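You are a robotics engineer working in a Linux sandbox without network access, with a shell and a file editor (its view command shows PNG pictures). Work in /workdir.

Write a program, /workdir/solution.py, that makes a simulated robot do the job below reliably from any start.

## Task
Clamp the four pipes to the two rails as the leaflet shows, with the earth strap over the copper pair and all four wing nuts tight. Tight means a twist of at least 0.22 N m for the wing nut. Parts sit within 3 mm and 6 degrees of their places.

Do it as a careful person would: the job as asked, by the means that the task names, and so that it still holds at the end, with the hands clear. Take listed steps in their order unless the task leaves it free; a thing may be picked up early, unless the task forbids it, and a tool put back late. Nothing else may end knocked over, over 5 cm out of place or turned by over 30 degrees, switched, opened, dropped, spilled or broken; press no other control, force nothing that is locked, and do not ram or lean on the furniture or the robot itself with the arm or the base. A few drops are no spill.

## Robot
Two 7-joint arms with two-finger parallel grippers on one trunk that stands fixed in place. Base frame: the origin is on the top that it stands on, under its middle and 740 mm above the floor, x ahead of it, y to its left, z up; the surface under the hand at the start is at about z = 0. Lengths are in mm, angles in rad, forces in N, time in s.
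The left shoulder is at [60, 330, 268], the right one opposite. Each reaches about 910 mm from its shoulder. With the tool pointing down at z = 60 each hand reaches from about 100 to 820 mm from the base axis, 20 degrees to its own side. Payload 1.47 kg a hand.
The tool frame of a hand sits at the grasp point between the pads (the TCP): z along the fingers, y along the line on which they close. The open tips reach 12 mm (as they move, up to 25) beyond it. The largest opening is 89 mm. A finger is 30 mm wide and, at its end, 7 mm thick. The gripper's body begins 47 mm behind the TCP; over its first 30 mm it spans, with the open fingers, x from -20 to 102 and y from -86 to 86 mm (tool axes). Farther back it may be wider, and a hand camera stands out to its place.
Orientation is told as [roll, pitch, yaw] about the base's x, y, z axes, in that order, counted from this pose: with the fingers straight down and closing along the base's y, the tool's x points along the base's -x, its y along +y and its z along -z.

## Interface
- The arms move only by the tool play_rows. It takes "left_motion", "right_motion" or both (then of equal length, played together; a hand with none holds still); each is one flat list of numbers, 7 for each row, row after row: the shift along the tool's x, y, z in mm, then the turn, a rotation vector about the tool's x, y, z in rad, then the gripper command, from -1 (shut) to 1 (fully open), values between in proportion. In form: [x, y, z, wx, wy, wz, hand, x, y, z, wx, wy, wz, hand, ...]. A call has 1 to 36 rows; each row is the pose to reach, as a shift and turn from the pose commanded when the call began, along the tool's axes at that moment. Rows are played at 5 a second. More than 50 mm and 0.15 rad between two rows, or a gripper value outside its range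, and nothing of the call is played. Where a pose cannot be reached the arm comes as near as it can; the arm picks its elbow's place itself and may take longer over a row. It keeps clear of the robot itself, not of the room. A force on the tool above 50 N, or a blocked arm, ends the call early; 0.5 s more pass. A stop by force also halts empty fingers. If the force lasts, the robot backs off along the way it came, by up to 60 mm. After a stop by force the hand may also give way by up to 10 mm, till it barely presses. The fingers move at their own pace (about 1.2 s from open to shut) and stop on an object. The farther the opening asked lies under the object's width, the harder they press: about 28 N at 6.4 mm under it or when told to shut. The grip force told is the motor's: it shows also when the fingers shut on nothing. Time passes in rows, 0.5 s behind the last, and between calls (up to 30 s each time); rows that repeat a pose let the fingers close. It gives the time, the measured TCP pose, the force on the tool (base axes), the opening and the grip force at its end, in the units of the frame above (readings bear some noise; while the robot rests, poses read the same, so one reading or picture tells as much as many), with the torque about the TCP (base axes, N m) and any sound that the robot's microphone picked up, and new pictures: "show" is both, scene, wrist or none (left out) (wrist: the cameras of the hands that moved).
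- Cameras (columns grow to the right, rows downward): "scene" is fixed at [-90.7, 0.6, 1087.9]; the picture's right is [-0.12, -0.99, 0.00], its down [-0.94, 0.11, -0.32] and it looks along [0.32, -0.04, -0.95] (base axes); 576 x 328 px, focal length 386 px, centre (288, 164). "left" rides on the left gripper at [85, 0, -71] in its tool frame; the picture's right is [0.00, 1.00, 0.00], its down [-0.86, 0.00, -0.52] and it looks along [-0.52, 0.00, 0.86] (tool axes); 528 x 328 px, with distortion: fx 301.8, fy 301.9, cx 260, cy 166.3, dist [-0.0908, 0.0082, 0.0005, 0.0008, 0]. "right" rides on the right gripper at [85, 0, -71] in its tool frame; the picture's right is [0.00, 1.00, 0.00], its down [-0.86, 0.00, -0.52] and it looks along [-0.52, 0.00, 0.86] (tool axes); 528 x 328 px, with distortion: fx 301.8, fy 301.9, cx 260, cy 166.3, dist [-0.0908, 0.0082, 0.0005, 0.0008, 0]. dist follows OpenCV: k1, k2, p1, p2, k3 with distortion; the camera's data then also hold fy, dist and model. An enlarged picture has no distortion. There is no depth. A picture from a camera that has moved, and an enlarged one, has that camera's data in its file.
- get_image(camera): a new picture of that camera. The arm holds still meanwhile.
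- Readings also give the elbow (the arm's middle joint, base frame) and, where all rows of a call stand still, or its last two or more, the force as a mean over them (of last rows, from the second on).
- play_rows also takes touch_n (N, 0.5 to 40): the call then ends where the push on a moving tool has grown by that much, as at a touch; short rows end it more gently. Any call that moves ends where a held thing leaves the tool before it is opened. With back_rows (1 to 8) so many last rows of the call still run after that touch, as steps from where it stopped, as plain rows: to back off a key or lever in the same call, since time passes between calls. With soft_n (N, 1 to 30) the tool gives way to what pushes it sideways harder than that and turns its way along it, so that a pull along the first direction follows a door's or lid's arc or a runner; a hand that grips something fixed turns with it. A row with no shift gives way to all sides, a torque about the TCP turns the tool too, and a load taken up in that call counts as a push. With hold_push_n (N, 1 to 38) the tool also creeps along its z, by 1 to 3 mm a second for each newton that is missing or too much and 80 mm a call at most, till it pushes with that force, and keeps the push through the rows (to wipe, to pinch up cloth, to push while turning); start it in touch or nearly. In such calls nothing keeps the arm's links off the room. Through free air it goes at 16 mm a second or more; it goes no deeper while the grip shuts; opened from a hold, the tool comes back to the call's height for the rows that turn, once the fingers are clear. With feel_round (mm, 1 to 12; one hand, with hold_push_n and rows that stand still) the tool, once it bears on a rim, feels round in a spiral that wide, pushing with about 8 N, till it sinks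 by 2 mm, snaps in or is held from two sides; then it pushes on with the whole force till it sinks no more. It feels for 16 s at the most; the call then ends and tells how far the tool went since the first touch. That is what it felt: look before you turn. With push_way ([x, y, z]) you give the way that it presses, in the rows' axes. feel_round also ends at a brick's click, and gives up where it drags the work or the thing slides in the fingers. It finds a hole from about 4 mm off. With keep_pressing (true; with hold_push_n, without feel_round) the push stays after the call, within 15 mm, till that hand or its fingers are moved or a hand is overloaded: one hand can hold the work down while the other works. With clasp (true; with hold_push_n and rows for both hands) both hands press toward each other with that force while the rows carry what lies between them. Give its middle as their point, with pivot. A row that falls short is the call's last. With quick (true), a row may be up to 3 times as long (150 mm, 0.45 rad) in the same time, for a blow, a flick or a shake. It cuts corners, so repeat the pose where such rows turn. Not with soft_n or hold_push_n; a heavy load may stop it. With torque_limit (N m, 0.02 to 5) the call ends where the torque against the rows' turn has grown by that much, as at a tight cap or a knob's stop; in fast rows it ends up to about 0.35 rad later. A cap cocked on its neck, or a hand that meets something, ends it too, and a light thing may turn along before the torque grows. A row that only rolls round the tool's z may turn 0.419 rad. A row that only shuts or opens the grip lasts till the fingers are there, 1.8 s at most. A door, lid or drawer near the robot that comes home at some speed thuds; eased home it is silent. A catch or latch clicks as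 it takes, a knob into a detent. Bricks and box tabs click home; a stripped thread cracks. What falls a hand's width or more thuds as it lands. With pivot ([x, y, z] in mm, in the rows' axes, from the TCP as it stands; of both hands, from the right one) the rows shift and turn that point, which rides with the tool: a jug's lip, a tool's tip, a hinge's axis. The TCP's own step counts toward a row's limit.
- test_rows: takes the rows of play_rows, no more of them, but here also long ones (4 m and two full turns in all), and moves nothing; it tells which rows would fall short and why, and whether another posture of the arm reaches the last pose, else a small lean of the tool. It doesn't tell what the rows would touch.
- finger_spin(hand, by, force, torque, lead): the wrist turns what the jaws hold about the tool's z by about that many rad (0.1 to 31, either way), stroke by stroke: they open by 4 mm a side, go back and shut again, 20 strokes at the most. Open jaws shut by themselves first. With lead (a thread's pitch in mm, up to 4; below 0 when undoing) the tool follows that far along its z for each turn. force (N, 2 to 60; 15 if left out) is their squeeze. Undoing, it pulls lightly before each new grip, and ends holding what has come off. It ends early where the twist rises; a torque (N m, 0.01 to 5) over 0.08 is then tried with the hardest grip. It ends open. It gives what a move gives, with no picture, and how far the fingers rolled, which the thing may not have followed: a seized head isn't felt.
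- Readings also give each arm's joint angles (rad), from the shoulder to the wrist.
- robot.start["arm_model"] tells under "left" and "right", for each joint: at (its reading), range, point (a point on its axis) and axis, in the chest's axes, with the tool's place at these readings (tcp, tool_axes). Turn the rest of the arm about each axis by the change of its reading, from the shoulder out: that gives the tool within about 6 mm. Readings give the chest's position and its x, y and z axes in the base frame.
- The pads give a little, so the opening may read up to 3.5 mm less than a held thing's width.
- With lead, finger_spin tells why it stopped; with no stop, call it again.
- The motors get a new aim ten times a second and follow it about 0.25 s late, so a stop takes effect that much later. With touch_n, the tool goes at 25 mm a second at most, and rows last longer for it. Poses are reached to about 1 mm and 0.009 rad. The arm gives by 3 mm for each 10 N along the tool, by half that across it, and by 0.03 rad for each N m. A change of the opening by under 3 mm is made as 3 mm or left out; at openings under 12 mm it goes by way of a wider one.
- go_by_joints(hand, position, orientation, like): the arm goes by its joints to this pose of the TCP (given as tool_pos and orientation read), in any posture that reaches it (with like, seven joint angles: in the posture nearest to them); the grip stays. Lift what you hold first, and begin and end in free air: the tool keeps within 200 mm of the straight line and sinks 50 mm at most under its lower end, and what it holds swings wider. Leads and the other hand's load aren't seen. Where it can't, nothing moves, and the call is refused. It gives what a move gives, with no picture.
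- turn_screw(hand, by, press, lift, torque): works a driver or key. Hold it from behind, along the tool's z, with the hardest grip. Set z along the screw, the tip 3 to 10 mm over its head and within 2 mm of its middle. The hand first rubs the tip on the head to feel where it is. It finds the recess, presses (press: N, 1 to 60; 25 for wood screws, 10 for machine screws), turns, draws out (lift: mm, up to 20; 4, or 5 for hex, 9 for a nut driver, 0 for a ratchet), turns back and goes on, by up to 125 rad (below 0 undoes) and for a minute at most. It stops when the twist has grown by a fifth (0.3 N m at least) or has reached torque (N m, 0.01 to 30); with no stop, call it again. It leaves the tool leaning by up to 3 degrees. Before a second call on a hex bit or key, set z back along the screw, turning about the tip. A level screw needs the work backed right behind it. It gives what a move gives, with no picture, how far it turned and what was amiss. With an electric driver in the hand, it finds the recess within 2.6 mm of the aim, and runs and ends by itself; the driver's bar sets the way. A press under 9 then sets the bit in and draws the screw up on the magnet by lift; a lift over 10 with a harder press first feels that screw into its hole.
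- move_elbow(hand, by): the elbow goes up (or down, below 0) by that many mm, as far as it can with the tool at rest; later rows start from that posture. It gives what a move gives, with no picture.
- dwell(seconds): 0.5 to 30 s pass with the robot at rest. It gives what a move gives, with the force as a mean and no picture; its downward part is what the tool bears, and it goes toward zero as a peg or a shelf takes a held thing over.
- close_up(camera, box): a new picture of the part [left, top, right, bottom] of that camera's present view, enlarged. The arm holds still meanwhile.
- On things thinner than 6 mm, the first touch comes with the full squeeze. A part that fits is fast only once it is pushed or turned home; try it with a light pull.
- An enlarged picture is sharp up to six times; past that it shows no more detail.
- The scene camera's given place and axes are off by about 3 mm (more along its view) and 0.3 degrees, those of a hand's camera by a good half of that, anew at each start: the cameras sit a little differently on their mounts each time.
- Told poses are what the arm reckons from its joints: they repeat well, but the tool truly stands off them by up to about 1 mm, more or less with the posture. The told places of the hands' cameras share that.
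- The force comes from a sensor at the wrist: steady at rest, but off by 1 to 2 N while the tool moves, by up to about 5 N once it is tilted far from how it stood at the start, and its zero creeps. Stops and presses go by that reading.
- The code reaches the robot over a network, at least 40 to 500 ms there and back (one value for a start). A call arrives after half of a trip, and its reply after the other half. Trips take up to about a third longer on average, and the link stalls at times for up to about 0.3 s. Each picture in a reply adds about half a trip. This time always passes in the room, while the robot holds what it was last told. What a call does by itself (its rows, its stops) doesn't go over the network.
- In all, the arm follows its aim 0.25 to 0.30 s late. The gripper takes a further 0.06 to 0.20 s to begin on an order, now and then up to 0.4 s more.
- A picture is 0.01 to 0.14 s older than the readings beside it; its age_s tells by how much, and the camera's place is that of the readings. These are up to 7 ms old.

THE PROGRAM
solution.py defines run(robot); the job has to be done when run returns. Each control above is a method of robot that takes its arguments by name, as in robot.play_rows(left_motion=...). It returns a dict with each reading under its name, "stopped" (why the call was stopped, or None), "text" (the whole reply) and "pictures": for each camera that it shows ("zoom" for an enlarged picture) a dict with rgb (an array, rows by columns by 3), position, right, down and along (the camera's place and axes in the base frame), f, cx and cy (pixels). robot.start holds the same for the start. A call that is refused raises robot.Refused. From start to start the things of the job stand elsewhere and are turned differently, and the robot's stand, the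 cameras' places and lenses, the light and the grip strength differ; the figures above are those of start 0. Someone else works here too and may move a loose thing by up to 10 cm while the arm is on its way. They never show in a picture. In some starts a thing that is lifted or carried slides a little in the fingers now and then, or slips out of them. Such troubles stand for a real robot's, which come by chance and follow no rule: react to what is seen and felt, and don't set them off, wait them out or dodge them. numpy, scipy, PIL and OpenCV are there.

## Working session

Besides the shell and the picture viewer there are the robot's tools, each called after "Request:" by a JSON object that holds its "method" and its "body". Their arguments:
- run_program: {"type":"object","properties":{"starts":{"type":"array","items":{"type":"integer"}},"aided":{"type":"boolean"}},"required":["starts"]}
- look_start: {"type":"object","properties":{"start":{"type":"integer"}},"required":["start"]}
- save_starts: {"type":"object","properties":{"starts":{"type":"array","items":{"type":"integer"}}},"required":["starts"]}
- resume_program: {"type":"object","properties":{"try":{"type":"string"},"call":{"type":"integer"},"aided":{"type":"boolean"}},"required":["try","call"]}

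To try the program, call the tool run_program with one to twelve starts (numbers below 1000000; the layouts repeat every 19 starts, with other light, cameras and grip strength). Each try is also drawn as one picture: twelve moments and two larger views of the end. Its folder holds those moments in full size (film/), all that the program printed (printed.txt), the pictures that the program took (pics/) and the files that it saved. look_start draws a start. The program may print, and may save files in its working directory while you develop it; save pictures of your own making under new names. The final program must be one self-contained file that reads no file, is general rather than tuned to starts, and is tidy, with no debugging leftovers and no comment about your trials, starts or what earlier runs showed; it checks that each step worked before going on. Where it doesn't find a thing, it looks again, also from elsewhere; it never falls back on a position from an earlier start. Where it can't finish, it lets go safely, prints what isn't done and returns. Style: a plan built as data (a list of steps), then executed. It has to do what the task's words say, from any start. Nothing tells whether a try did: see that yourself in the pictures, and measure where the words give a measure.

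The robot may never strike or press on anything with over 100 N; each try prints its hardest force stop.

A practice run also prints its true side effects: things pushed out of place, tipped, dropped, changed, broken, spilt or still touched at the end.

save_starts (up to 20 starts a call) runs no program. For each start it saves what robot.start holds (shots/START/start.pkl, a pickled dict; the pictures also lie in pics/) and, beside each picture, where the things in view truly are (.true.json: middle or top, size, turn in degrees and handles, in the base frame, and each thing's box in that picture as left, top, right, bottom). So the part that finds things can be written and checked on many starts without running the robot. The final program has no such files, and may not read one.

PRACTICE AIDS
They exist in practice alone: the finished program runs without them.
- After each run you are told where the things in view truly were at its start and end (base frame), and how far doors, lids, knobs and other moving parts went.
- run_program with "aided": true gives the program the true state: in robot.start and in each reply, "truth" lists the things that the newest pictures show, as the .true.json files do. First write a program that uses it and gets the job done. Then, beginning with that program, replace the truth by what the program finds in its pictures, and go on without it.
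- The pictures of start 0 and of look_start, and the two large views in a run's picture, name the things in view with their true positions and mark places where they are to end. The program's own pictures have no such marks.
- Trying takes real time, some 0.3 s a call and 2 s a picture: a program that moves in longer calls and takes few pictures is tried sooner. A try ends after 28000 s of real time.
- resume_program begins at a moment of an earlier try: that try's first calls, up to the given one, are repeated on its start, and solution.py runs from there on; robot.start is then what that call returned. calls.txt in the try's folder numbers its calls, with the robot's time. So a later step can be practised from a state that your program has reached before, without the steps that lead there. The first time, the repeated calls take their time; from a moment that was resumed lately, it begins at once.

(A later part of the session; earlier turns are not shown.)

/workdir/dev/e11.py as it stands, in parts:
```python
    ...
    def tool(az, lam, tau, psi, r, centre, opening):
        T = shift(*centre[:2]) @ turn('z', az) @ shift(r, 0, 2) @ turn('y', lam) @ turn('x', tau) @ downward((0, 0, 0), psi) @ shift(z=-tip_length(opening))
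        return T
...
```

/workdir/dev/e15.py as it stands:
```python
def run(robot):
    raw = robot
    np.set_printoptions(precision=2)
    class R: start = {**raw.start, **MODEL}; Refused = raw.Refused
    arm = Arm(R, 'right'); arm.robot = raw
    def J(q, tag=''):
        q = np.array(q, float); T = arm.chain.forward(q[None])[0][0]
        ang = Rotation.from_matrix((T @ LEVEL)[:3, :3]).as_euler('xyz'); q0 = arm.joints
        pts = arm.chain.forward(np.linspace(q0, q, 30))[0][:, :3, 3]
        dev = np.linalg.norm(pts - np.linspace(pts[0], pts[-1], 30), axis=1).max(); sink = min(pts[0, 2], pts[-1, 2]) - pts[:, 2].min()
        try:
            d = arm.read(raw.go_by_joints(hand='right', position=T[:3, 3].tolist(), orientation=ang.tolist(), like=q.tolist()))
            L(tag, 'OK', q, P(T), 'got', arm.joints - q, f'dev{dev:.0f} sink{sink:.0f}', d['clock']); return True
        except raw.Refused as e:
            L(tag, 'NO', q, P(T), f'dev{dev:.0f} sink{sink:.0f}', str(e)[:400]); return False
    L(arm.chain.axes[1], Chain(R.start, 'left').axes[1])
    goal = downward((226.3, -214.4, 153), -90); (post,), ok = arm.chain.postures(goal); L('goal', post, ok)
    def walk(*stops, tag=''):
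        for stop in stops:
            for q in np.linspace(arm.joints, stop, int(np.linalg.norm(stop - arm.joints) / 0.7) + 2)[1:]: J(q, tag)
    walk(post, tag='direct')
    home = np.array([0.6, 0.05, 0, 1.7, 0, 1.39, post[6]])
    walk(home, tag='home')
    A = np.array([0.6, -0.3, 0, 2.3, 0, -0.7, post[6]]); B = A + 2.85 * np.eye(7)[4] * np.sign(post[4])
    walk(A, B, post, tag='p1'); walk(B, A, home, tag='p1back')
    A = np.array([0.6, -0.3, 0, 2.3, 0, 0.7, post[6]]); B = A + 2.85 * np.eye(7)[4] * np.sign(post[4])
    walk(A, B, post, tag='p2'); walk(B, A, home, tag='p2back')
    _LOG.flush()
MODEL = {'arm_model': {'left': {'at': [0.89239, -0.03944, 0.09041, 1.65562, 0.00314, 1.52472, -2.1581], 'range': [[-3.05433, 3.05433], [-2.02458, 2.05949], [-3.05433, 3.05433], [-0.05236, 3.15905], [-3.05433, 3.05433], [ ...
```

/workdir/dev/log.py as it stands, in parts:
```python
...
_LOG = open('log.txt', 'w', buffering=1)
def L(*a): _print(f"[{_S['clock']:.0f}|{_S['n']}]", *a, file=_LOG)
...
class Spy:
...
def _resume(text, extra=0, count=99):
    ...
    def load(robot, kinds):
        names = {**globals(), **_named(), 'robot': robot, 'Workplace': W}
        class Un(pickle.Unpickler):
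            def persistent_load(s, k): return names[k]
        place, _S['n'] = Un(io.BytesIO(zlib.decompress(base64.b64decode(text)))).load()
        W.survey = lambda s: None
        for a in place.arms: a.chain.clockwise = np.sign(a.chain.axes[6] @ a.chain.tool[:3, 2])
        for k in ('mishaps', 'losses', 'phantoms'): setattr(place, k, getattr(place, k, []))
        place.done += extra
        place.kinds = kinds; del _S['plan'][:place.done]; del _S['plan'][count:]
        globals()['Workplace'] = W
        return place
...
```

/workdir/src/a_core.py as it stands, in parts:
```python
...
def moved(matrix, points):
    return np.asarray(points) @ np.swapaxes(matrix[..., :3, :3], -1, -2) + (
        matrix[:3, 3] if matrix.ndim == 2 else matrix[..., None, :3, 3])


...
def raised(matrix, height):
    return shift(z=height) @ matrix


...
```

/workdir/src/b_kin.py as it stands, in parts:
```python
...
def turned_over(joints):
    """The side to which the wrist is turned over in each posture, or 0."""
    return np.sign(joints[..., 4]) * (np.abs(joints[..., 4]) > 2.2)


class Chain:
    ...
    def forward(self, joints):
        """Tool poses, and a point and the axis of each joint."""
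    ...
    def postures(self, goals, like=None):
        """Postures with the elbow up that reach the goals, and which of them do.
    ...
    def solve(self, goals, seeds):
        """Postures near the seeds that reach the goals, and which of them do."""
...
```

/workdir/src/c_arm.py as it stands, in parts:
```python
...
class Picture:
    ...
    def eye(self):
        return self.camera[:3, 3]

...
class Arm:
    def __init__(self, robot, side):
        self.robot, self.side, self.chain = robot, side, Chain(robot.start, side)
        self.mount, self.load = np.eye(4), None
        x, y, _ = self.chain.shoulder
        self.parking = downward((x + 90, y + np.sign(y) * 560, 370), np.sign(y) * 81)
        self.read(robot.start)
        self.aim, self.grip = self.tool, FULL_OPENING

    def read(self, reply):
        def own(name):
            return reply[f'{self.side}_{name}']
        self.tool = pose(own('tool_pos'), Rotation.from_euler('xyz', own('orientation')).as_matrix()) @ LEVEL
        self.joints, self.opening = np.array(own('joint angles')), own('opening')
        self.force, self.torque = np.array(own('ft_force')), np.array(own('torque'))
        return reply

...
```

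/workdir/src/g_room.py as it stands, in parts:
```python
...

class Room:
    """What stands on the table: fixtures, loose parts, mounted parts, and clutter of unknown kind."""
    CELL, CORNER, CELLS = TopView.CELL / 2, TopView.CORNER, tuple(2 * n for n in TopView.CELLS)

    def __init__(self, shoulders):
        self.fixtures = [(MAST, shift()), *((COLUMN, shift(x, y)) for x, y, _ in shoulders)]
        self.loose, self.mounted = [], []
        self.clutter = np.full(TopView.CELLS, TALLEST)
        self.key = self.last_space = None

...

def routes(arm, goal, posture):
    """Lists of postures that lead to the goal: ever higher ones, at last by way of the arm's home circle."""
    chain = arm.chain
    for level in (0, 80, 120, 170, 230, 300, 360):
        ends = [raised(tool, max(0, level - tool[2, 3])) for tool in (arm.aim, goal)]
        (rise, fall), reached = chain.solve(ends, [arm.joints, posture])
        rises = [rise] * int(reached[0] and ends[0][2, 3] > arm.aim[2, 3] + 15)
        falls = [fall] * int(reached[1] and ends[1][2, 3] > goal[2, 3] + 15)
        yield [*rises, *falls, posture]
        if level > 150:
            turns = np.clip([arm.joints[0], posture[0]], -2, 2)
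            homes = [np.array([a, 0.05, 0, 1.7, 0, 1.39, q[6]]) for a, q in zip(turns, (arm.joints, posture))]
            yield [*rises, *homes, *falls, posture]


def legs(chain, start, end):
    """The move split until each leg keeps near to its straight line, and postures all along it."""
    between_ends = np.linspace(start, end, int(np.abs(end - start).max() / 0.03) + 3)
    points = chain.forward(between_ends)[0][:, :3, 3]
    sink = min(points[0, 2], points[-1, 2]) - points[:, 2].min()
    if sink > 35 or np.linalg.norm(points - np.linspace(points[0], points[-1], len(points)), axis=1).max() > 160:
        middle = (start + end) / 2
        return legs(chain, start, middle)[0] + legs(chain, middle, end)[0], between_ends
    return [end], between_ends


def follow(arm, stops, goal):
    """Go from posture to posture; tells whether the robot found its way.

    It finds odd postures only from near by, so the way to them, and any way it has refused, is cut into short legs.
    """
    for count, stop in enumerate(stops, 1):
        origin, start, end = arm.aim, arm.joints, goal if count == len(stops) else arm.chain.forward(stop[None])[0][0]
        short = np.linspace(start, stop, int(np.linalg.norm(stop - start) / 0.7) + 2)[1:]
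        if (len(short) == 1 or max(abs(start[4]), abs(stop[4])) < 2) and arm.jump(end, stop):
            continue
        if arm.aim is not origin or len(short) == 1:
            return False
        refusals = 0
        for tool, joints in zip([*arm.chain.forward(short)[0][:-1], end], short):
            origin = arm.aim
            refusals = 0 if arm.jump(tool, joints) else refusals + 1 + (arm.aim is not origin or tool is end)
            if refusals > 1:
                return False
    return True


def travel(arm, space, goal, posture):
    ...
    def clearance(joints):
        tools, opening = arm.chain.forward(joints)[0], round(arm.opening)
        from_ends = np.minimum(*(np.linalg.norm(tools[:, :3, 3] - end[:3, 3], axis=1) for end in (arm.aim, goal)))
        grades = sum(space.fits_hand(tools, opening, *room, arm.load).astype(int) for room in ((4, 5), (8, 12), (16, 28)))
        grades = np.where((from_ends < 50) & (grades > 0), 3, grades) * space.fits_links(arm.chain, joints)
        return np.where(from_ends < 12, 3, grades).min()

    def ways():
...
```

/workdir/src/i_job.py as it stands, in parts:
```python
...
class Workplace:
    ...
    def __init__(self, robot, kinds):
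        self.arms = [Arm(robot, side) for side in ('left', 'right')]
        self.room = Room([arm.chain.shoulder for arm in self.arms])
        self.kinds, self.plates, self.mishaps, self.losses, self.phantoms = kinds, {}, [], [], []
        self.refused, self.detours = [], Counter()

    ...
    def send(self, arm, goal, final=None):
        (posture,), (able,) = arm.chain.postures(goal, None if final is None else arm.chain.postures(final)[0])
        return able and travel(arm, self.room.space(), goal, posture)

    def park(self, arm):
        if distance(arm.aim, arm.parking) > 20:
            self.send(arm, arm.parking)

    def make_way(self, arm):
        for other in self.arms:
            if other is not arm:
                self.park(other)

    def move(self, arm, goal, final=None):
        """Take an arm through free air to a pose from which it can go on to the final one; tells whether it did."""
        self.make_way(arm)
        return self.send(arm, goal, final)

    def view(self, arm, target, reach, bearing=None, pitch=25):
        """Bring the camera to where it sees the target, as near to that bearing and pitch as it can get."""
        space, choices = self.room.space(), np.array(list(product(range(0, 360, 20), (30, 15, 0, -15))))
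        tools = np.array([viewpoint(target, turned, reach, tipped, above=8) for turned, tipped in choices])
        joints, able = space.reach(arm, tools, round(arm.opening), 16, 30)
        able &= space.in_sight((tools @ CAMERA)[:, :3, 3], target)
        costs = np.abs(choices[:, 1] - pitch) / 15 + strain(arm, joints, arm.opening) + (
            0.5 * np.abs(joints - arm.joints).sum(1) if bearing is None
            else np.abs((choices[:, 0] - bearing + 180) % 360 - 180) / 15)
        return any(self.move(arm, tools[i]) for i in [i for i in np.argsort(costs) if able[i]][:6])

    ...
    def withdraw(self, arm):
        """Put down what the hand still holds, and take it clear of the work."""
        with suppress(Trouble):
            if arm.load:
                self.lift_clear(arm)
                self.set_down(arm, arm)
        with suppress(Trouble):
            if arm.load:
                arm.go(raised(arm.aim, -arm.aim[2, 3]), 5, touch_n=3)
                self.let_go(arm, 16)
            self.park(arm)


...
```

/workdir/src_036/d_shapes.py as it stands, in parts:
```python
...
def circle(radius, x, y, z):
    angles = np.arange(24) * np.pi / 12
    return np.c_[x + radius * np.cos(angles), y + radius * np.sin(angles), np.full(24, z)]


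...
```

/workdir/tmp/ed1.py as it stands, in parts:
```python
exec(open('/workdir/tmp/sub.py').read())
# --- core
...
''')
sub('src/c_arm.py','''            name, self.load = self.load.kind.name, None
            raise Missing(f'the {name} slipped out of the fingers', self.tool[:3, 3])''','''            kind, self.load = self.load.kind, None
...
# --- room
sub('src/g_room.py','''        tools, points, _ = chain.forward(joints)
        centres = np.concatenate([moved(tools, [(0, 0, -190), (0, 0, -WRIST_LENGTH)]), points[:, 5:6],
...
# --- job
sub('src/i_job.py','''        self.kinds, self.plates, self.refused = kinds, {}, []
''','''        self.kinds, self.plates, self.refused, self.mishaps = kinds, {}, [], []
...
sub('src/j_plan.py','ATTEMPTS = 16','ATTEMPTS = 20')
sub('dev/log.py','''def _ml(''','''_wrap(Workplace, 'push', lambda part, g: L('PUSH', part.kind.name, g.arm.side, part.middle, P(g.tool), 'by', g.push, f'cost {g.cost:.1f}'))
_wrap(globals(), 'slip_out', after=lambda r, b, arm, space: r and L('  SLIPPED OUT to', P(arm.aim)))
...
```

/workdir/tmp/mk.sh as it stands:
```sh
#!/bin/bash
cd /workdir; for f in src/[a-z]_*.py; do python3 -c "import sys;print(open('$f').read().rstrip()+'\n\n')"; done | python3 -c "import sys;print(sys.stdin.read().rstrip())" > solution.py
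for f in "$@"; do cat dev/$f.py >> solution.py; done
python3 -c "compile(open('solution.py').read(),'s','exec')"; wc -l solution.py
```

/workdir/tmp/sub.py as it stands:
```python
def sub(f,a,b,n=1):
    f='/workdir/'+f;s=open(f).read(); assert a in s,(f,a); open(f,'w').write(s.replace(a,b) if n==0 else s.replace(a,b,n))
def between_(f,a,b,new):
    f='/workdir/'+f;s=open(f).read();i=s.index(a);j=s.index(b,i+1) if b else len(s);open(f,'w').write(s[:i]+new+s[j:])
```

Request:
{"method": "resume_program", "body": {"try": "046_start6", "call": 86}}

```text
start 6: the program ran to its end; ended at 299 s after 63 calls; force stops 0; side effects: pc lower0 is still touched; picture: runs/047_start6/film.png
truly, at the start (base frame, mm): small clamp saddle middle [363.0, -620.0, 11.0], turned 82.0 degrees; small clamp top middle [242.0, -729.0, 11.0], turned -28.0 degrees; hot copper pipe middle [290.0, -47.0, 17.0], turned -90.0 degrees; small clamp saddle middle [389.0, -518.0, 11.0], turned 96.0 degrees; small clamp top middle [62.0, -457.0, 11.0], turned 32.0 degrees; cold copper pipe middle [290.0, 3.0, 17.0], turned -90.0 degrees; large clamp saddle middle [41.0, -680.0, 14.0], turned -102.0 degrees; large clamp top middle [213.0, -565.0, 13.0], turned -123.0 degrees; waste pipe middle [290.0, 58.0, 22.0], turned -90.0 degrees; large clamp saddle middle [485.0, -520.0, 14.0], turned -168.0 degrees; large clamp top middle [487.0, -668.0, 13.0], turned 62.0 degrees; waste pipe middle [290.0, 119.0, 22.0], turned -90.0 degrees; earth strap middle [160.0, -255.0, 10.0], turned 92.0 degrees; wing nut middle [154.0, -144.0, 7.0], turned -10.0 degrees; wing nut middle [405.0, -253.0, 6.0], turned 178.0 degrees; wing nut middle [136.0, -16.0, 7.0], turned 125.0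 degrees
truly, at the end (base frame, mm): small clamp saddle middle [468.0, -35.0, 305.0], turned 90.0 degrees; small clamp top middle [242.0, -729.0, 11.0], turned -28.0 degrees; hot copper pipe middle [290.0, -47.0, 17.0], turned -90.0 degrees; small clamp saddle middle [389.0, -518.0, 11.0], turned 96.0 degrees; cold copper pipe middle [290.0, 3.0, 17.0], turned -90.0 degrees; large clamp saddle middle [41.0, -680.0, 14.0], turned -102.0 degrees; large clamp top middle [213.0, -565.0, 13.0], turned -123.0 degrees; waste pipe middle [290.0, 58.0, 22.0], turned -90.0 degrees; large clamp saddle middle [485.0, -520.0, 14.0], turned -168.0 degrees; large clamp top middle [487.0, -668.0, 13.0], turned 62.0 degrees; waste pipe middle [290.0, 119.0, 22.0], turned -90.0 degrees; earth strap middle [160.0, -255.0, 10.0], turned 92.0 degrees; wing nut middle [154.0, -144.0, 7.0], turned -10.0 degrees; wing nut middle [405.0, -253.0, 6.0], turned 178.0 degrees; wing nut middle [136.0, -16.0, 7.0], turned 125.0 degrees; wing nut middle [291.0, -97.0, 6.0], turned 168.0 degrees
```

```bash
cd /workdir; cut -c7-175 runs/047_start6/log.txt | sed 's/it found no way there; nothing moved//'
```

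```text
[0.94 0.35 0.  ] [0.78 0.63 0.  ]
goal [ 0.61 -1.    0.    2.99 -0.    1.14  2.18] [ True]
direct OK [ 1.24 -0.31 -0.21  2.27  1.19  0.38 -0.1 ] [323.84 144.03 400.29] b1 l63 got [-0.04  0.    0.03 -0.    0.02  0.01 -0.01] dev3 sink0 185.3
direct OK [ 1.11 -0.45 -0.17  2.41  0.95  0.53  0.36] [302.34  92.1  367.49] b-4 l55 got [-0.05  0.01  0.04 -0.    0.03  0.02 -0.03] dev2 sink0 187.1
direct OK [ 0.99 -0.59 -0.13  2.56  0.71  0.69  0.81] [279.02  31.66 320.05] b-17 l44 got [-0.03  0.    0.02 -0.    0.01  0.01 -0.01] dev2 sink0 188.8
direct OK [ 0.86 -0.72 -0.08  2.7   0.48  0.84  1.27] [258.16 -39.17 263.13] b-38 l31 got [ 0.01 -0.   -0.01 -0.   -0.    0.   -0.  ] dev1 sink0 190.5
direct OK [ 0.73 -0.86 -0.04  2.85  0.24  0.99  1.72] [ 241.24 -121.48  204.44] b-64 l16 got [-0.04 -0.    0.03  0.    0.03  0.   -0.03] dev2 sink0 192.1
direct OK [ 0.61 -1.    0.    2.99 -0.    1.14  2.18] [ 226.29 -214.41  152.99] b-90 l0 got [-0.04 -0.    0.04  0.    0.04  0.   -0.03] dev2 sink0 193.9
home OK [ 0.58 -0.65  0.03  2.56  0.02  1.23  2.16] [ 296.29 -162.66  243.87] b-90 l0 got [-0.04  0.    0.03 -0.    0.02  0.   -0.02] dev4 sink0 195.7
home OK [ 0.59 -0.3   0.01  2.13  0.01  1.31  2.17] [ 380.61 -106.28  303.12] b-90 l0 got [-0.08 -0.    0.07 -0.    0.02  0.   -0.02] dev5 sink0 198.1
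home OK [0.6  0.05 0.   1.7  0.   1.39 2.18] [468.01 -50.9  326.79] b-90 l0 got [-0.1  0.   0.1 -0.   0.   0.  -0. ] dev5 sink0 199.8
p1 OK [ 0.53 -0.04  0.07  1.85  0.    0.87  2.18] [530.74  -7.69 369.05] b-87 l26 got [-0.03 -0.    0.03  0.    0.   -0.   -0.  ] dev7 sink0 201.6
p1 OK [ 0.55 -0.12  0.05  2.    0.    0.35  2.18] [561.48  14.1  447.99] b-78 l53 got [-0.06 -0.    0.06  0.    0.02  0.   -0.01] dev7 sink0 203.5
p1 OK [ 0.58 -0.21  0.02  2.15  0.   -0.18  2.18] [549.5    6.18 543.36] b-63 l79 got [ 0.01 -0.    0.02  0.    0.11 -0.   -0.1 ] dev7 sink0 205.2
p1 OK [ 0.6  -0.3   0.    2.3   0.   -0.7   2.18] [493.08 -33.76 630.77] b-45 l106 got [ 0.02 -0.   -0.01 -0.    0.01  0.01 -0.01] dev8 sink0 207.7
p1 OK [ 0.62 -0.3  -0.01  2.3  -0.57 -0.69  2.17] [414.77  55.16 600.52] b-34 l100 got [ 0.02  0.   -0.02  0.    0.   -0.   -0.01] dev9 sink0 209.6
p1 OK [ 0.61 -0.3  -0.01  2.3  -1.14 -0.7   2.17] [337.96  99.69 517.12] b-18 l86 got [ 0.02 -0.   -0.01  0.    0.    0.01 -0.01] dev9 sink0 211.4
p1 OK [ 0.61 -0.3  -0.01  2.3  -1.71 -0.7   2.17] [286.57  86.17 407.07] b10 l67 got [0. 0. 0. 0. 0. 0. 0.] dev9 sink0 213.3
p1 OK [ 0.6  -0.3  -0.    2.3  -2.28 -0.7   2.18] [276.83  18.53 305.34] b50 l46 got [-0.1   0.    0.08  0.01  0.04 -0.02 -0.04] dev9 sink0 215.1
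p1 OK [ 0.6  -0.3   0.    2.3  -2.85 -0.7   2.18] [311.83 -82.07 244.31] b82 l28 got [-0.08  0.    0.07  0.    0.04 -0.01 -0.04] dev10 sink0 216.9
p1 OK [ 0.53 -0.41  0.06  2.42 -2.34 -0.4   2.14] [332.8   -7.64 294.32] b56 l50 got [ 0.02  0.   -0.02  0.    0.    0.01 -0.01] dev10 sink0 218.6
p1 OK [ 0.55 -0.53  0.04  2.53 -1.87 -0.09  2.15] [378.96  -4.67 346.47] b4 l64 got [ 0.06 -0.   -0.05  0.01  0.01  0.03 -0.03] dev10 sink0 220.4
p1 OK [ 0.56 -0.65  0.03  2.65 -1.41  0.22  2.16] [417.3  -64.78 356.69] b-40 l64 got [-0.04 -0.    0.03  0.   -0.   -0.02  0.01] dev9 sink0 222.1
p1 OK [ 0.58 -0.76  0.02  2.76 -0.94  0.53  2.16] [ 412.26 -148.37  308.72] b-62 l51 got [ 0.03  0.01 -0.03 -0.01 -0.03  0.02  0.02] dev11 sink0 223.9
p1 OK [ 0.59 -0.88  0.01  2.88 -0.47  0.83  2.17] [ 345.34 -207.56  224.72] b-78 l29 got [ 0.03  0.01 -0.02 -0.   -0.03  0.01  0.02] dev9 sink0 225.7
p1 OK [ 0.61 -1.    0.    2.99 -0.    1.14  2.18] [ 226.29 -214.41  152.99] b-90 l0 got [-0.03 -0.    0.04  0.    0.03 -0.   -0.03] dev10 sink0 227.4
p1back OK [ 0.58 -0.88  0.03  2.88 -0.45  0.83  2.16] [ 343.5  -206.66  224.09] b-77 l29 got [-0.04  0.    0.04  0.    0.05 -0.01 -0.03] dev10 sink0 229.2
p1back OK [ 0.58 -0.76  0.03  2.76 -0.93  0.53  2.16] [ 409.9  -145.55  308.13] b-62 l51 got [ 0.03  0.   -0.03 -0.01 -0.02  0.02  0.02] dev10 sink0 231.1
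p1back OK [ 0.59 -0.65  0.02  2.65 -1.41  0.22  2.17] [413.81 -60.91 356.89] b-39 l64 got [-0.04  0.    0.03 -0.    0.01 -0.02  0.01] dev10 sink0 232.8
p1back OK [ 0.59 -0.53  0.01  2.53 -1.89 -0.09  2.17] [374.18  -1.25 347.4 ] b3 l64 got [ 0.06 -0.   -0.05  0.01  0.03  0.03 -0.05] dev10 sink0 234.6
p1back OK [ 0.6  -0.42  0.01  2.42 -2.37 -0.39  2.17] [328.7   -5.95 294.96] b55 l51 got [-0.06 -0.    0.04  0.01  0.06 -0.01 -0.06] dev12 sink0 236.3
p1back OK [ 0.6  -0.3   0.    2.3  -2.85 -0.7   2.18] [311.83 -82.07 244.31] b82 l28 got [-0.09  0.    0.07  0.    0.05 -0.01 -0.05] dev11 sink0 238.2
p1back OK [ 0.53 -0.3   0.05  2.3  -2.24 -0.71  2.14] [281.48  18.93 307.21] b50 l46 got [ 0.01  0.   -0.01  0.   -0.    0.01  0.  ] dev9 sink0 240.0
p1back OK [ 0.55 -0.3   0.04  2.3  -1.68 -0.71  2.15] [293.03  85.11 408.79] b9 l67 got [ 0.    0.    0.   -0.   -0.01  0.    0.01] dev9 sink0 241.8
p1back OK [ 0.56 -0.3   0.03  2.3  -1.12 -0.7   2.16] [343.45  97.26 517.74] b-19 l86 got [ 0.01 -0.   -0.01  0.    0.    0.01 -0.  ] dev9 sink0 243.7
p1back OK [ 0.58 -0.3   0.01  2.3  -0.56 -0.7   2.17] [417.64  52.74 600.25] b-35 l100 got [-0.04  0.    0.02 -0.01 -0.02 -0.01  0.02] dev8 sink0 245.4
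p1back OK [ 0.6  -0.3   0.    2.3   0.   -0.7   2.18] [493.08 -33.76 630.77] b-45 l106 got [-0.03  0.    0.02  0.   -0.01 -0.    0.01] dev9 sink0 247.2
p1back OK [ 0.58 -0.21  0.01  2.15 -0.01 -0.18  2.18] [551.37   3.87 543.11] b-63 l79 got [-0.03  0.    0.03  0.    0.   -0.    0.  ] dev7 sink0 249.8
p1back OK [ 0.59 -0.12  0.01  2.   -0.    0.34  2.18] [563.27  11.84 447.91] b-79 l53 got [-0.05 -0.    0.05  0.    0.01  0.   -0.01] dev7 sink0 251.7
p1back OK [ 0.59 -0.04  0.    1.85 -0.    0.87  2.18] [531.76  -8.77 368.99] b-88 l26 got [-0.06 -0.    0.06  0.    0.    0.    0.  ] dev7 sink0 253.6
p1back OK [0.6  0.05 0.   1.7  0.   1.39 2.18] [468.01 -50.9  326.79] b-90 l0 got [-0.07  0.    0.07 -0.   -0.01  0.    0.  ] dev7 sink0 255.3
p2 OK [ 0.56 -0.12  0.04  2.   -0.    1.05  2.18] [467.61 -50.64 313.26] b-90 l13 got [-0.04 -0.    0.04 -0.    0.01  0.   -0.  ] dev2 sink0 256.9
p2 OK [ 0.6  -0.3   0.    2.3   0.    0.7   2.18] [457.37 -58.17 300.94] b-88 l25 got [-0.07  0.    0.07 -0.    0.03  0.01 -0.02] dev2 sink0 258.4
p2 OK [ 0.54 -0.3   0.06  2.3  -0.54  0.71  2.16] [ 493.15 -100.83  315.88] b-74 l35 got [ 0.02 -0.   -0.02  0.   -0.01  0.    0.  ] dev4 sink0 260.2
p2 OK [ 0.56 -0.3   0.04  2.3  -1.12  0.71  2.16] [ 529.16 -122.09  355.05] b-63 l56 got [ 0.02  0.   -0.01 -0.   -0.    0.01  0.  ] dev4 sink0 262.1
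p2 OK [ 0.57 -0.3   0.03  2.3  -1.7   0.7   2.17] [ 553.39 -115.38  406.3 ] b-50 l76 got [-0.02  0.    0.02 -0.    0.01 -0.   -0.01] dev4 sink0 263.9
p2 OK [ 0.58 -0.3   0.01  2.3  -2.27  0.7   2.17] [558.02 -83.07 453.08] b112 l94 got [-0.   -0.    0.    0.   -0.   -0.01  0.  ] dev4 sink0 265.8
p2 OK [ 0.6  -0.3   0.    2.3  -2.85  0.7   2.18] [541.52 -35.69 480.43] b130 l104 got [-0.01  0.    0.01  0.   -0.   -0.    0.01] dev4 sink0 267.6
p2 OK [ 0.59 -0.44  0.01  2.44 -2.28  0.79  2.18] [ 529.72 -118.52  460.77] b125 l97 got [-0.02 -0.    0.02  0.   -0.   -0.01  0.01] dev6 sink0 269.3
p2 OK [ 0.6  -0.58  0.01  2.58 -1.71  0.87  2.18] [ 495.37 -199.47  398.66] b-65 l80 got [-0.02 -0.    0.02  0.    0.01 -0.01  0.  ] dev7 sink0 271.3
p2 OK [ 0.6  -0.72  0.    2.72 -1.14  0.96  2.18] [ 428.69 -251.84  307.12] b-71 l57 got [-0.    0.    0.01 -0.    0.01  0.   -0.  ] dev7 sink0 273.2
p2 OK [ 0.6  -0.86  0.    2.86 -0.57  1.05  2.18] [ 333.26 -257.24  214.49] b-79 l30 got [ 0.01 -0.   -0.01 -0.   -0.01  0.01  0.01] dev7 sink0 275.1
p2 OK [ 0.61 -1.    0.    2.99 -0.    1.14  2.18] [ 226.29 -214.41  152.99] b-90 l0 got [-0.03 -0.    0.04  0.    0.03  0.   -0.03] dev8 sink0 277.0
p2back OK [ 0.58 -0.86  0.03  2.86 -0.54  1.06  2.15] [ 330.7  -258.08  214.64] b-78 l29 got [-0.01  0.    0.01 -0.    0.01  0.   -0.01] dev8 sink0 278.8
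p2back OK [ 0.58 -0.72  0.02  2.72 -1.12  0.97  2.16] [ 426.37 -252.96  306.85] b-70 l57 got [ 0.01 -0.   -0.01 -0.    0.    0.01 -0.01] dev7 sink0 280.6
p2back OK [ 0.59 -0.58  0.01  2.58 -1.7   0.88  2.17] [ 494.24 -200.68  398.45] b-63 l80 got [-0.02 -0.    0.02 -0.    0.01 -0.01 -0.  ] dev7 sink0 282.4
p2back OK [ 0.59 -0.44  0.01  2.44 -2.27  0.79  2.17] [ 529.63 -119.53  461.13] b124 l97 got [-0.01  0.    0.   -0.   -0.   -0.    0.  ] dev6 sink0 284.4
p2back OK [ 0.6  -0.3   0.    2.3  -2.85  0.7   2.18] [541.52 -35.69 480.43] b130 l104 got [ 0.01 -0.   -0.01  0.   -0.01 -0.   -0.  ] dev6 sink0 286.2
p2back OK [ 0.61 -0.3  -0.01  2.3  -2.29  0.7   2.18] [557.33 -81.59 452.84] b113 l94 got [-0.01 -0.    0.01  0.    0.   -0.   -0.  ] dev4 sink0 288.0
p2back OK [ 0.61 -0.3  -0.01  2.3  -1.71  0.7   2.18] [ 553.06 -113.02  406.03] b-50 l76 got [ 0.01 -0.   -0.01  0.   -0.   -0.    0.  ] dev4 sink0 289.8
p2back OK [ 0.6  -0.3  -0.    2.3  -1.14  0.7   2.18] [ 529.36 -119.65  354.96] b-63 l56 got [-0.  0.  0. -0.  0.  0. -0.] dev4 sink0 291.6
p2back OK [ 0.6  -0.3  -0.    2.3  -0.57  0.7   2.18] [493.7  -99.24 315.79] b-74 l36 got [ 0.02 -0.   -0.02  0.   -0.    0.    0.  ] dev4 sink0 293.5
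p2back OK [ 0.6  -0.3   0.    2.3   0.    0.7   2.18] [457.37 -58.17 300.94] b-88 l25 got [-0.03  0.    0.02 -0.    0.02  0.01 -0.02] dev4 sink0 295.3
p2back OK [ 0.59 -0.12  0.01  2.    0.01  1.05  2.17] [466.92 -50.28 313.18] b-90 l13 got [-0.02  0.    0.02 -0.    0.01  0.   -0.  ] dev2 sink0 296.9
p2back OK [0.6  0.05 0.   1.7  0.   1.39 2.18] [468.01 -50.9  326.79] b-90 l0 got [-0.04 -0.    0.04  0.   -0.   -0.    0.  ] dev1 sink0 298.5
```

```bash
cd /workdir; python3 - <<'E'
s=open('dev/e15.py').read()
s=s.replace("arm.chain.postures(goal); L(","arm.chain.postures(goal, arm.chain.postures(raised(goal, -100))[0]); L(")
a=s.index("    home = np.array([0.6"); b=s.index("    _LOG.flush()")
s=s[:a]+s[b:]
open('dev/e15.py','w').write(s)
E
tmp/mk.sh log e15
```

```text
2315 solution.py
```

Request:
{"method": "resume_program", "body": {"try": "046_start6", "call": 86}}

```text
start 6: the program ran to its end; ended at 185 s after 3 calls; force stops 0; side effects: pc lower0 is still touched; picture: runs/048_start6/film.png
truly, at the start (base frame, mm): small clamp saddle middle [363.0, -620.0, 11.0], turned 82.0 degrees; small clamp top middle [242.0, -729.0, 11.0], turned -28.0 degrees; hot copper pipe middle [290.0, -47.0, 17.0], turned -90.0 degrees; small clamp saddle middle [389.0, -518.0, 11.0], turned 96.0 degrees; small clamp top middle [62.0, -457.0, 11.0], turned 32.0 degrees; cold copper pipe middle [290.0, 3.0, 17.0], turned -90.0 degrees; large clamp saddle middle [41.0, -680.0, 14.0], turned -102.0 degrees; large clamp top middle [213.0, -565.0, 13.0], turned -123.0 degrees; waste pipe middle [290.0, 58.0, 22.0], turned -90.0 degrees; large clamp saddle middle [485.0, -520.0, 14.0], turned -168.0 degrees; large clamp top middle [487.0, -668.0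, 13.0], turned 62.0 degrees; waste pipe middle [290.0, 119.0, 22.0], turned -90.0 degrees; earth strap middle [160.0, -255.0, 10.0], turned 92.0 degrees; wing nut middle [154.0, -144.0, 7.0], turned -10.0 degrees; wing nut middle [405.0, -253.0, 6.0], turned 178.0 degrees; wing nut middle [136.0, -16.0, 7.0], turned 125.0 degrees
truly, at the end (base frame, mm): small clamp saddle middle [327.0, 208.0, 400.0], turned -177.0 degrees; small clamp top middle [242.0, -729.0, 11.0], turned -28.0 degrees; hot copper pipe middle [290.0, -47.0, 17.0], turned -90.0 degrees; small clamp saddle middle [389.0, -518.0, 11.0], turned 96.0 degrees; small clamp top middle [62.0, -457.0, 11.0], turned 32.0 degrees; cold copper pipe middle [290.0, 3.0, 17.0], turned -90.0 degrees; large clamp top middle [213.0, -565.0, 13.0], turned -123.0 degrees; waste pipe middle [290.0, 58.0, 22.0], turned -90.0 degrees; large clamp saddle middle [485.0, -520.0, 14.0], turned -168.0 degrees; large clamp top middle [487.0, -668.0, 13.0], turned 62.0 degrees; waste pipe middle [290.0, 119.0, 22.0], turned -90.0 degrees; earth strap middle [160.0, -255.0, 10.0], turned 92.0 degrees; wing nut middle [154.0, -144.0, 7.0], turned -10.0 degrees; wing nut middle [405.0, -253.0, 6.0], turned 178.0 degrees; wing nut middle [136.0, -16.0, 7.0], turned 125.0 degrees; wing nut middle [291.0, -97.0, 6.0], turned 168.0 degrees
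```

```bash
cd /workdir; cut -c7-175 runs/048_start6/log.txt | sed 's/it found no way there; nothing moved//'
```

```text
[0.94 0.35 0.  ] [0.78 0.63 0.  ]
goal [ 1.43 -0.38 -0.64  2.58  2.85 -0.9  -0.56] [ True]
direct NO [ 1.39 -0.25 -0.38  2.28  1.9  -0.15 -0.55] [424.52  50.48 328.99] b-32 l60 dev17 sink0 
direct NO [ 1.41 -0.32 -0.51  2.43  2.38 -0.52 -0.56] [ 383.49 -108.33  211.89] b-64 l35 dev66 sink0 
direct NO [ 1.43 -0.38 -0.64  2.58  2.85 -0.9  -0.56] [ 226.3 -214.4  153. ] b-90 l0 dev142 sink0 
```

```bash
cd /workdir; python3 - <<'E'
exec(open('/workdir/tmp/sub.py').read())
between_('src/g_room.py','def routes(arm','def legs(','''def home(joints):
    """A posture with the hand high up; if the wrist is turned over, one from which it can be turned back."""
    side = turned_over(joints)
    middle = (-0.3, 0, 2.3, 2.85 * side, 0.45) if side else (0.05, 0, 1.7, 0, 1.39)
    return np.array([np.clip(joints[0], -2, 2), *middle, joints[6]])


def routes(arm, goal, posture):
    """Lists of postures that lead to the goal: ever higher ones, at last by way of the arm's home circle."""
    both = arm.joints, posture
    flips = [home(joints) for joints in both if turned_over(joints) and turned_over(arm.joints) != turned_over(posture)]
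    for level in (0, 80, 120, 170, 230, 300, 360):
        ends = [raised(tool, max(0, level - tool[2, 3])) for tool in (arm.aim, goal)]
        (rise, fall), reached = arm.chain.solve(ends, both)
        rises = [rise] * int(reached[0] and ends[0][2, 3] > arm.aim[2, 3] + 15)
        falls = [fall] * int(reached[1] and ends[1][2, 3] > goal[2, 3] + 15)
        yield [*rises, *flips, *falls, posture]
        if level > 150 or flips:
            yield [*rises, *map(home, both), *falls, posture]


''')
sub('src/g_room.py',"max(abs(start[4]), abs(stop[4])) < 2)","max(abs(start[4]), abs(stop[4])) < 1)")
sub('src/g_room.py','''class Room:
''','''def upper_arm_gaps(chain, joints, points):
    """How far points stay from the upper arm, which juts out sideways at the shoulder."""
    _, pivots, axes = chain.forward(joints)
    along, aside, radii = np.array([(0, 0, 0.3, 0.6, 1), (0, 75, 65, 0, 0), (65, 65, 60, 55, 75)])[..., None]
    balls = chain.shoulder + along * (pivots[:, 3:4] - chain.shoulder) + aside * axes[:, 1:2]
    return (np.linalg.norm(points[:, None] - balls[:, :, None], axis=-1) - radii).min((1, 2))


class Room:
''')
sub('src/g_room.py','''        return np.where(from_ends < 12, 3, grades).min()
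''','''        if arm.load:
            points = moved(tools @ arm.load.place, arm.load.kind.shape.points[::5])
            grades *= np.minimum(upper_arm_gaps(arm.chain, joints, points),
                                 upper_arm_gaps(arm.other.chain, arm.other.joints[None], points)) > 12
        return np.where(from_ends < 12, 3, grades).min()
''')
sub('src/c_arm.py',"self.mount, self.load = np.eye(4), None","self.mount, self.load, self.other = np.eye(4), None, None")
sub('src/i_job.py','''        self.room = Room(''','''        self.arms[1].other, self.arms[0].other = self.arms
        self.room = Room(''')
between_('src/i_job.py','    def make_way(self','    def view(self','''    def move(self, arm, goal, final=None):
        """Take an arm through free air to a pose from which it can go on to the final one; tells whether it did."""
        self.park(arm.other)
        return self.send(arm, goal, final)

''')
sub('src/i_job.py',"            self.make_way(arm)\n","            self.park(arm.other)\n")
sub('dev/log.py',"        for k in ('mishaps'","        place.arms[1].other, place.arms[0].other = place.arms\n        for k in ('mishaps'")
E
grep -n make_way src/*.py tmp/sim.py; cat src/d_shapes.py | sed -n 95,224p
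```

```text
        """Which edge points show from eyes (in the shape's axes), if nothing lies in between."""
        front = np.einsum('nsk,...nk->...ns', self.sides, eyes[..., None, :] - self.points) > 0
        return (front[..., 0] ^ front[..., 1]) | (self.sharp & front[..., 0])

    def draw(self, picture, place):
        """The number of the face at each pixel, or -1."""
        eye = moved(inverse(place), picture.eye)
        corners = moved(place, self.corners)
        pixels = np.round(np.clip(picture.pixels(corners), -4e4, 4e4) * 8).astype(np.int32)
        ahead = np.minimum.reduceat(picture.local(corners)[:, 2], self.cuts[:-1]) > 5
        front = np.flatnonzero(ahead & (((eye - self.middles) * self.normals).sum(1) > 0))
        canvas = np.full(picture.size[::-1], -1, np.int32)
        for i in front[np.argsort(-np.linalg.norm(self.middles[front] - eye, axis=1))]:
            cv2.fillPoly(canvas, [pixels[self.cuts[i]:self.cuts[i + 1]]], int(i), shift=3)
        return canvas

    def hides(self, drawing, place, points, pixels):
        """Which of the points lie behind the shape."""
        faces = drawing[pixels[:, 1], pixels[:, 0]]
        return (faces >= 0) & (((moved(inverse(place), points) - self.middles[faces]) * self.normals[faces]).sum(1) < -0.4)


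def grooved(length, offset, radius, back, land, axis):
    """Outline of a clamp half: a flat back, and two grooves whose axes lie beyond the lands."""
    reach = np.arccos(abs(axis - land) / radius)
    arcs = [(side * offset - radius * np.sin(a), axis + np.sign(back - axis) * radius * np.cos(a))
            for side in (1, -1) for a in np.linspace(-reach, reach, 9)]
    return [(-length / 2, back), (length / 2, back), (length / 2, land), *arcs, (-length / 2, land)]


KEY_DEPTH = 3


def saddle_shape(length, height, offset, radius, paint):
    return Shape([prism(grooved(length, offset, radius, KEY_DEPTH, height, height + 1), 30, paint),
                  block(span(length / 2 - 10), span(10), (0, KEY_DEPTH), paint, outlined=False),
                  mark(circle(4.8, 0, 0, height)), mark(circle(4.8, 0, 0, 0)[::-1])], 2.5)


def top_shape(length, height, offset, radius, paint):
    return Shape([prism(grooved(length, offset, radius, height - 2, 0, -1), 30, paint),
                  block(span(length / 2 - 2), span(14.8), (height - 2, height), METAL),
                  mark(circle(4.8, 0, 0, height)), mark(circle(4.8, 0, 0, 0)[::-1])], 2.5)


def nut_shape():
    wing = [(7.8, 3.3), (13.8, 5.6), (18.8, 12.5), (19.2, 18.1), (16.1, 21.1), (11.2, 19), (6.3, 10.5)]
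    return Shape([lathe([(8.5, 0), (6.9, 10.4)], METAL), *(prism([(s * x, z) for x, z in wing], 4, METAL) for s in (1, -1)),
                  mark(circle(4.35, 0, 0, 10.4)), mark(circle(4.35, 0, 0, 0)[::-1])], 1.2)


def strap_shape():
    legs = [prism([(s * 76, 0), (s * 76, 2), (s * 30, 2), (s * 22, 14), (s * 21, 13), (s * 29, 0)], 20.5, COPPER)
            for s in (1, -1)]
    sleeve = loft([rectangle(span(22.5 - inset), span(11 - inset), z) for inset, z in
                   ((1.5, 10), (0, 11.5), (0, 17), (0.9, 19.1), (3, 20))], YELLOW)
    return Shape([*legs, sleeve, mark(circle(5.15, 65, 0, 2)), mark(circle(5.15, -65, 0, 2))], 2.5)


def pipe_shape(radius, paint, cap):
    along = turn('y', 90)
    return Shape([lathe([(radius, -87), (radius, 87)], paint, along),
                  *(lathe([(radius + 0.7, s * 87), (radius + 0.7, s * 100)], cap, along) for s in (1, -1))], 4)


RAILS, RAIL_TOP = (-65, 65), 24
LEAFLET_LEAN, STRAP_THICKNESS = 140, 2
SMALL_STUD, LARGE_STUD = (62.2, 80.3), (-56, 88.7)
STUD_TIPS = [(x, y, tip) for y, tip in (SMALL_STUD, LARGE_STUD) for x in RAILS]


def stud_solids(tips):
    return [lathe([(4, RAIL_TOP - 2), (4, z)], METAL, shift(x, y)) for x, y, z in tips]


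def plate_shape():
    solids = [block(span(95), span(150), (0, 3), OTHER)]
    for x in RAILS:
        for lip in (x - 15.85, x + 15.85):
            solids += [block(span(4.65, lip), span(130), (3, RAIL_TOP), METAL, outlined=False),
                       mark(rectangle(span(4.65, lip), span(130), RAIL_TOP))]
        solids.append(block(span(11.2, x), span(130), (3, 5), METAL, outlined=False))
    return Shape([*solids, *stud_solids(STUD_TIPS), *(mark(circle(4, 0, y, 4)) for y in span(140))], 4)


def rack_shape():
    return Shape([block(span(75), span(118.5), (0, 6), COPPER)], 4)


def leaflet_shape():
    """A folded card; its origin is the middle of the front edge, and x points into it."""
    front = np.array([(0, 210, 0), (0, -210, 0), (LEAFLET_LEAN, -210, 265), (LEAFLET_LEAN, 210, 265)])
    steps = [block((LEAFLET_LEAN * z / 265, 195), span(210), (z, z + 10), OTHER, False) for z in range(0, 265, 10)]
    return Shape([mark(front), block((0, 1), span(1), (-2, -1), OTHER, False)], 8), Shape([*steps, mark(front)], 100)


@dataclass(eq=False)
class Kind:
    """A kind of loose part: how it looks, how it can lie, and across what it can be gripped."""
    name: str
    shape: Shape
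    patch: tuple
    rests: tuple
    anchor: tuple = None
    ground: float = 0.0

    def resting(self, index):
        """The pose in which it lies on z = 0 with its middle over the origin."""
        tilted = turn(*self.rests[index]) @ shift(*-self.shape.middle)
        return shift(z=-moved(tilted, self.shape.corners)[:, 2].min()) @ tilted


BLOCK_RESTS = ('x', 0), ('x', 90), ('x', 180), ('y', 90)
NUT_RESTS = ('x', 100), ('x', 113), ('x', 0), ('zx', (10, 100)), ('zx', (-10, 100))
SMALL_SADDLE = Kind('small saddle', saddle_shape(76, 22, 21, 11.3, BLUE), (BLUE, 500, 4500), BLOCK_RESTS)
LARGE_SADDLE = Kind('large saddle', saddle_shape(96, 27, 26, 16.3, DARK), (DARK, 600, 6500), BLOCK_RESTS)
SMALL_TOP = Kind('small top', top_shape(76, 21, 21, 11.3, BLUE), (METAL, 1200, 3600), BLOCK_RESTS)
LARGE_TOP = Kind('large top', top_shape(96, 26, 26, 16.3, DARK), (METAL, 1600, 4600), BLOCK_RESTS)
HOT_PIPE = Kind('hot pipe', pipe_shape(11, COPPER, RED), (RED, 120, 1200), (('x', 0),), (93, 0, 5), 5.3)
COLD_PIPE = Kind('cold pipe', pipe_shape(11, COPPER, BLUE), (BLUE, 120, 1200), (('x', 0),), (93, 0, 5), 5.3)
WASTE_PIPE = Kind('waste pipe', pipe_shape(16, OTHER, METAL), (METAL, 3500, 9500), (('x', 0),), None, 5.3)
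PIPES = HOT_PIPE, COLD_PIPE, WASTE_PIPE
STRAP = Kind('earth strap', strap_shape(), (YELLOW, 150, 1800), (('x', 0), ('x', 90), ('x', 180)))
NUT = Kind('wing nut', nut_shape(), (METAL, 40, 900), NUT_RESTS)
PLATE, RACK, STUDS = plate_shape(), rack_shape(), Shape(stud_solids(STUD_TIPS), 2)
COLUMN = Shape([lathe([(63, 0), (63, 10)], METAL), lathe([(50, 10), (50, 330)], METAL)], 100)
MAST = Shape([lathe([(47, 0), (47, 105)], METAL), lathe([(35, 105), (35, 700)], DARK, turn('y', -12))], 100)
LEAFLET_FRONT, LEAFLET = leaflet_shape()
```

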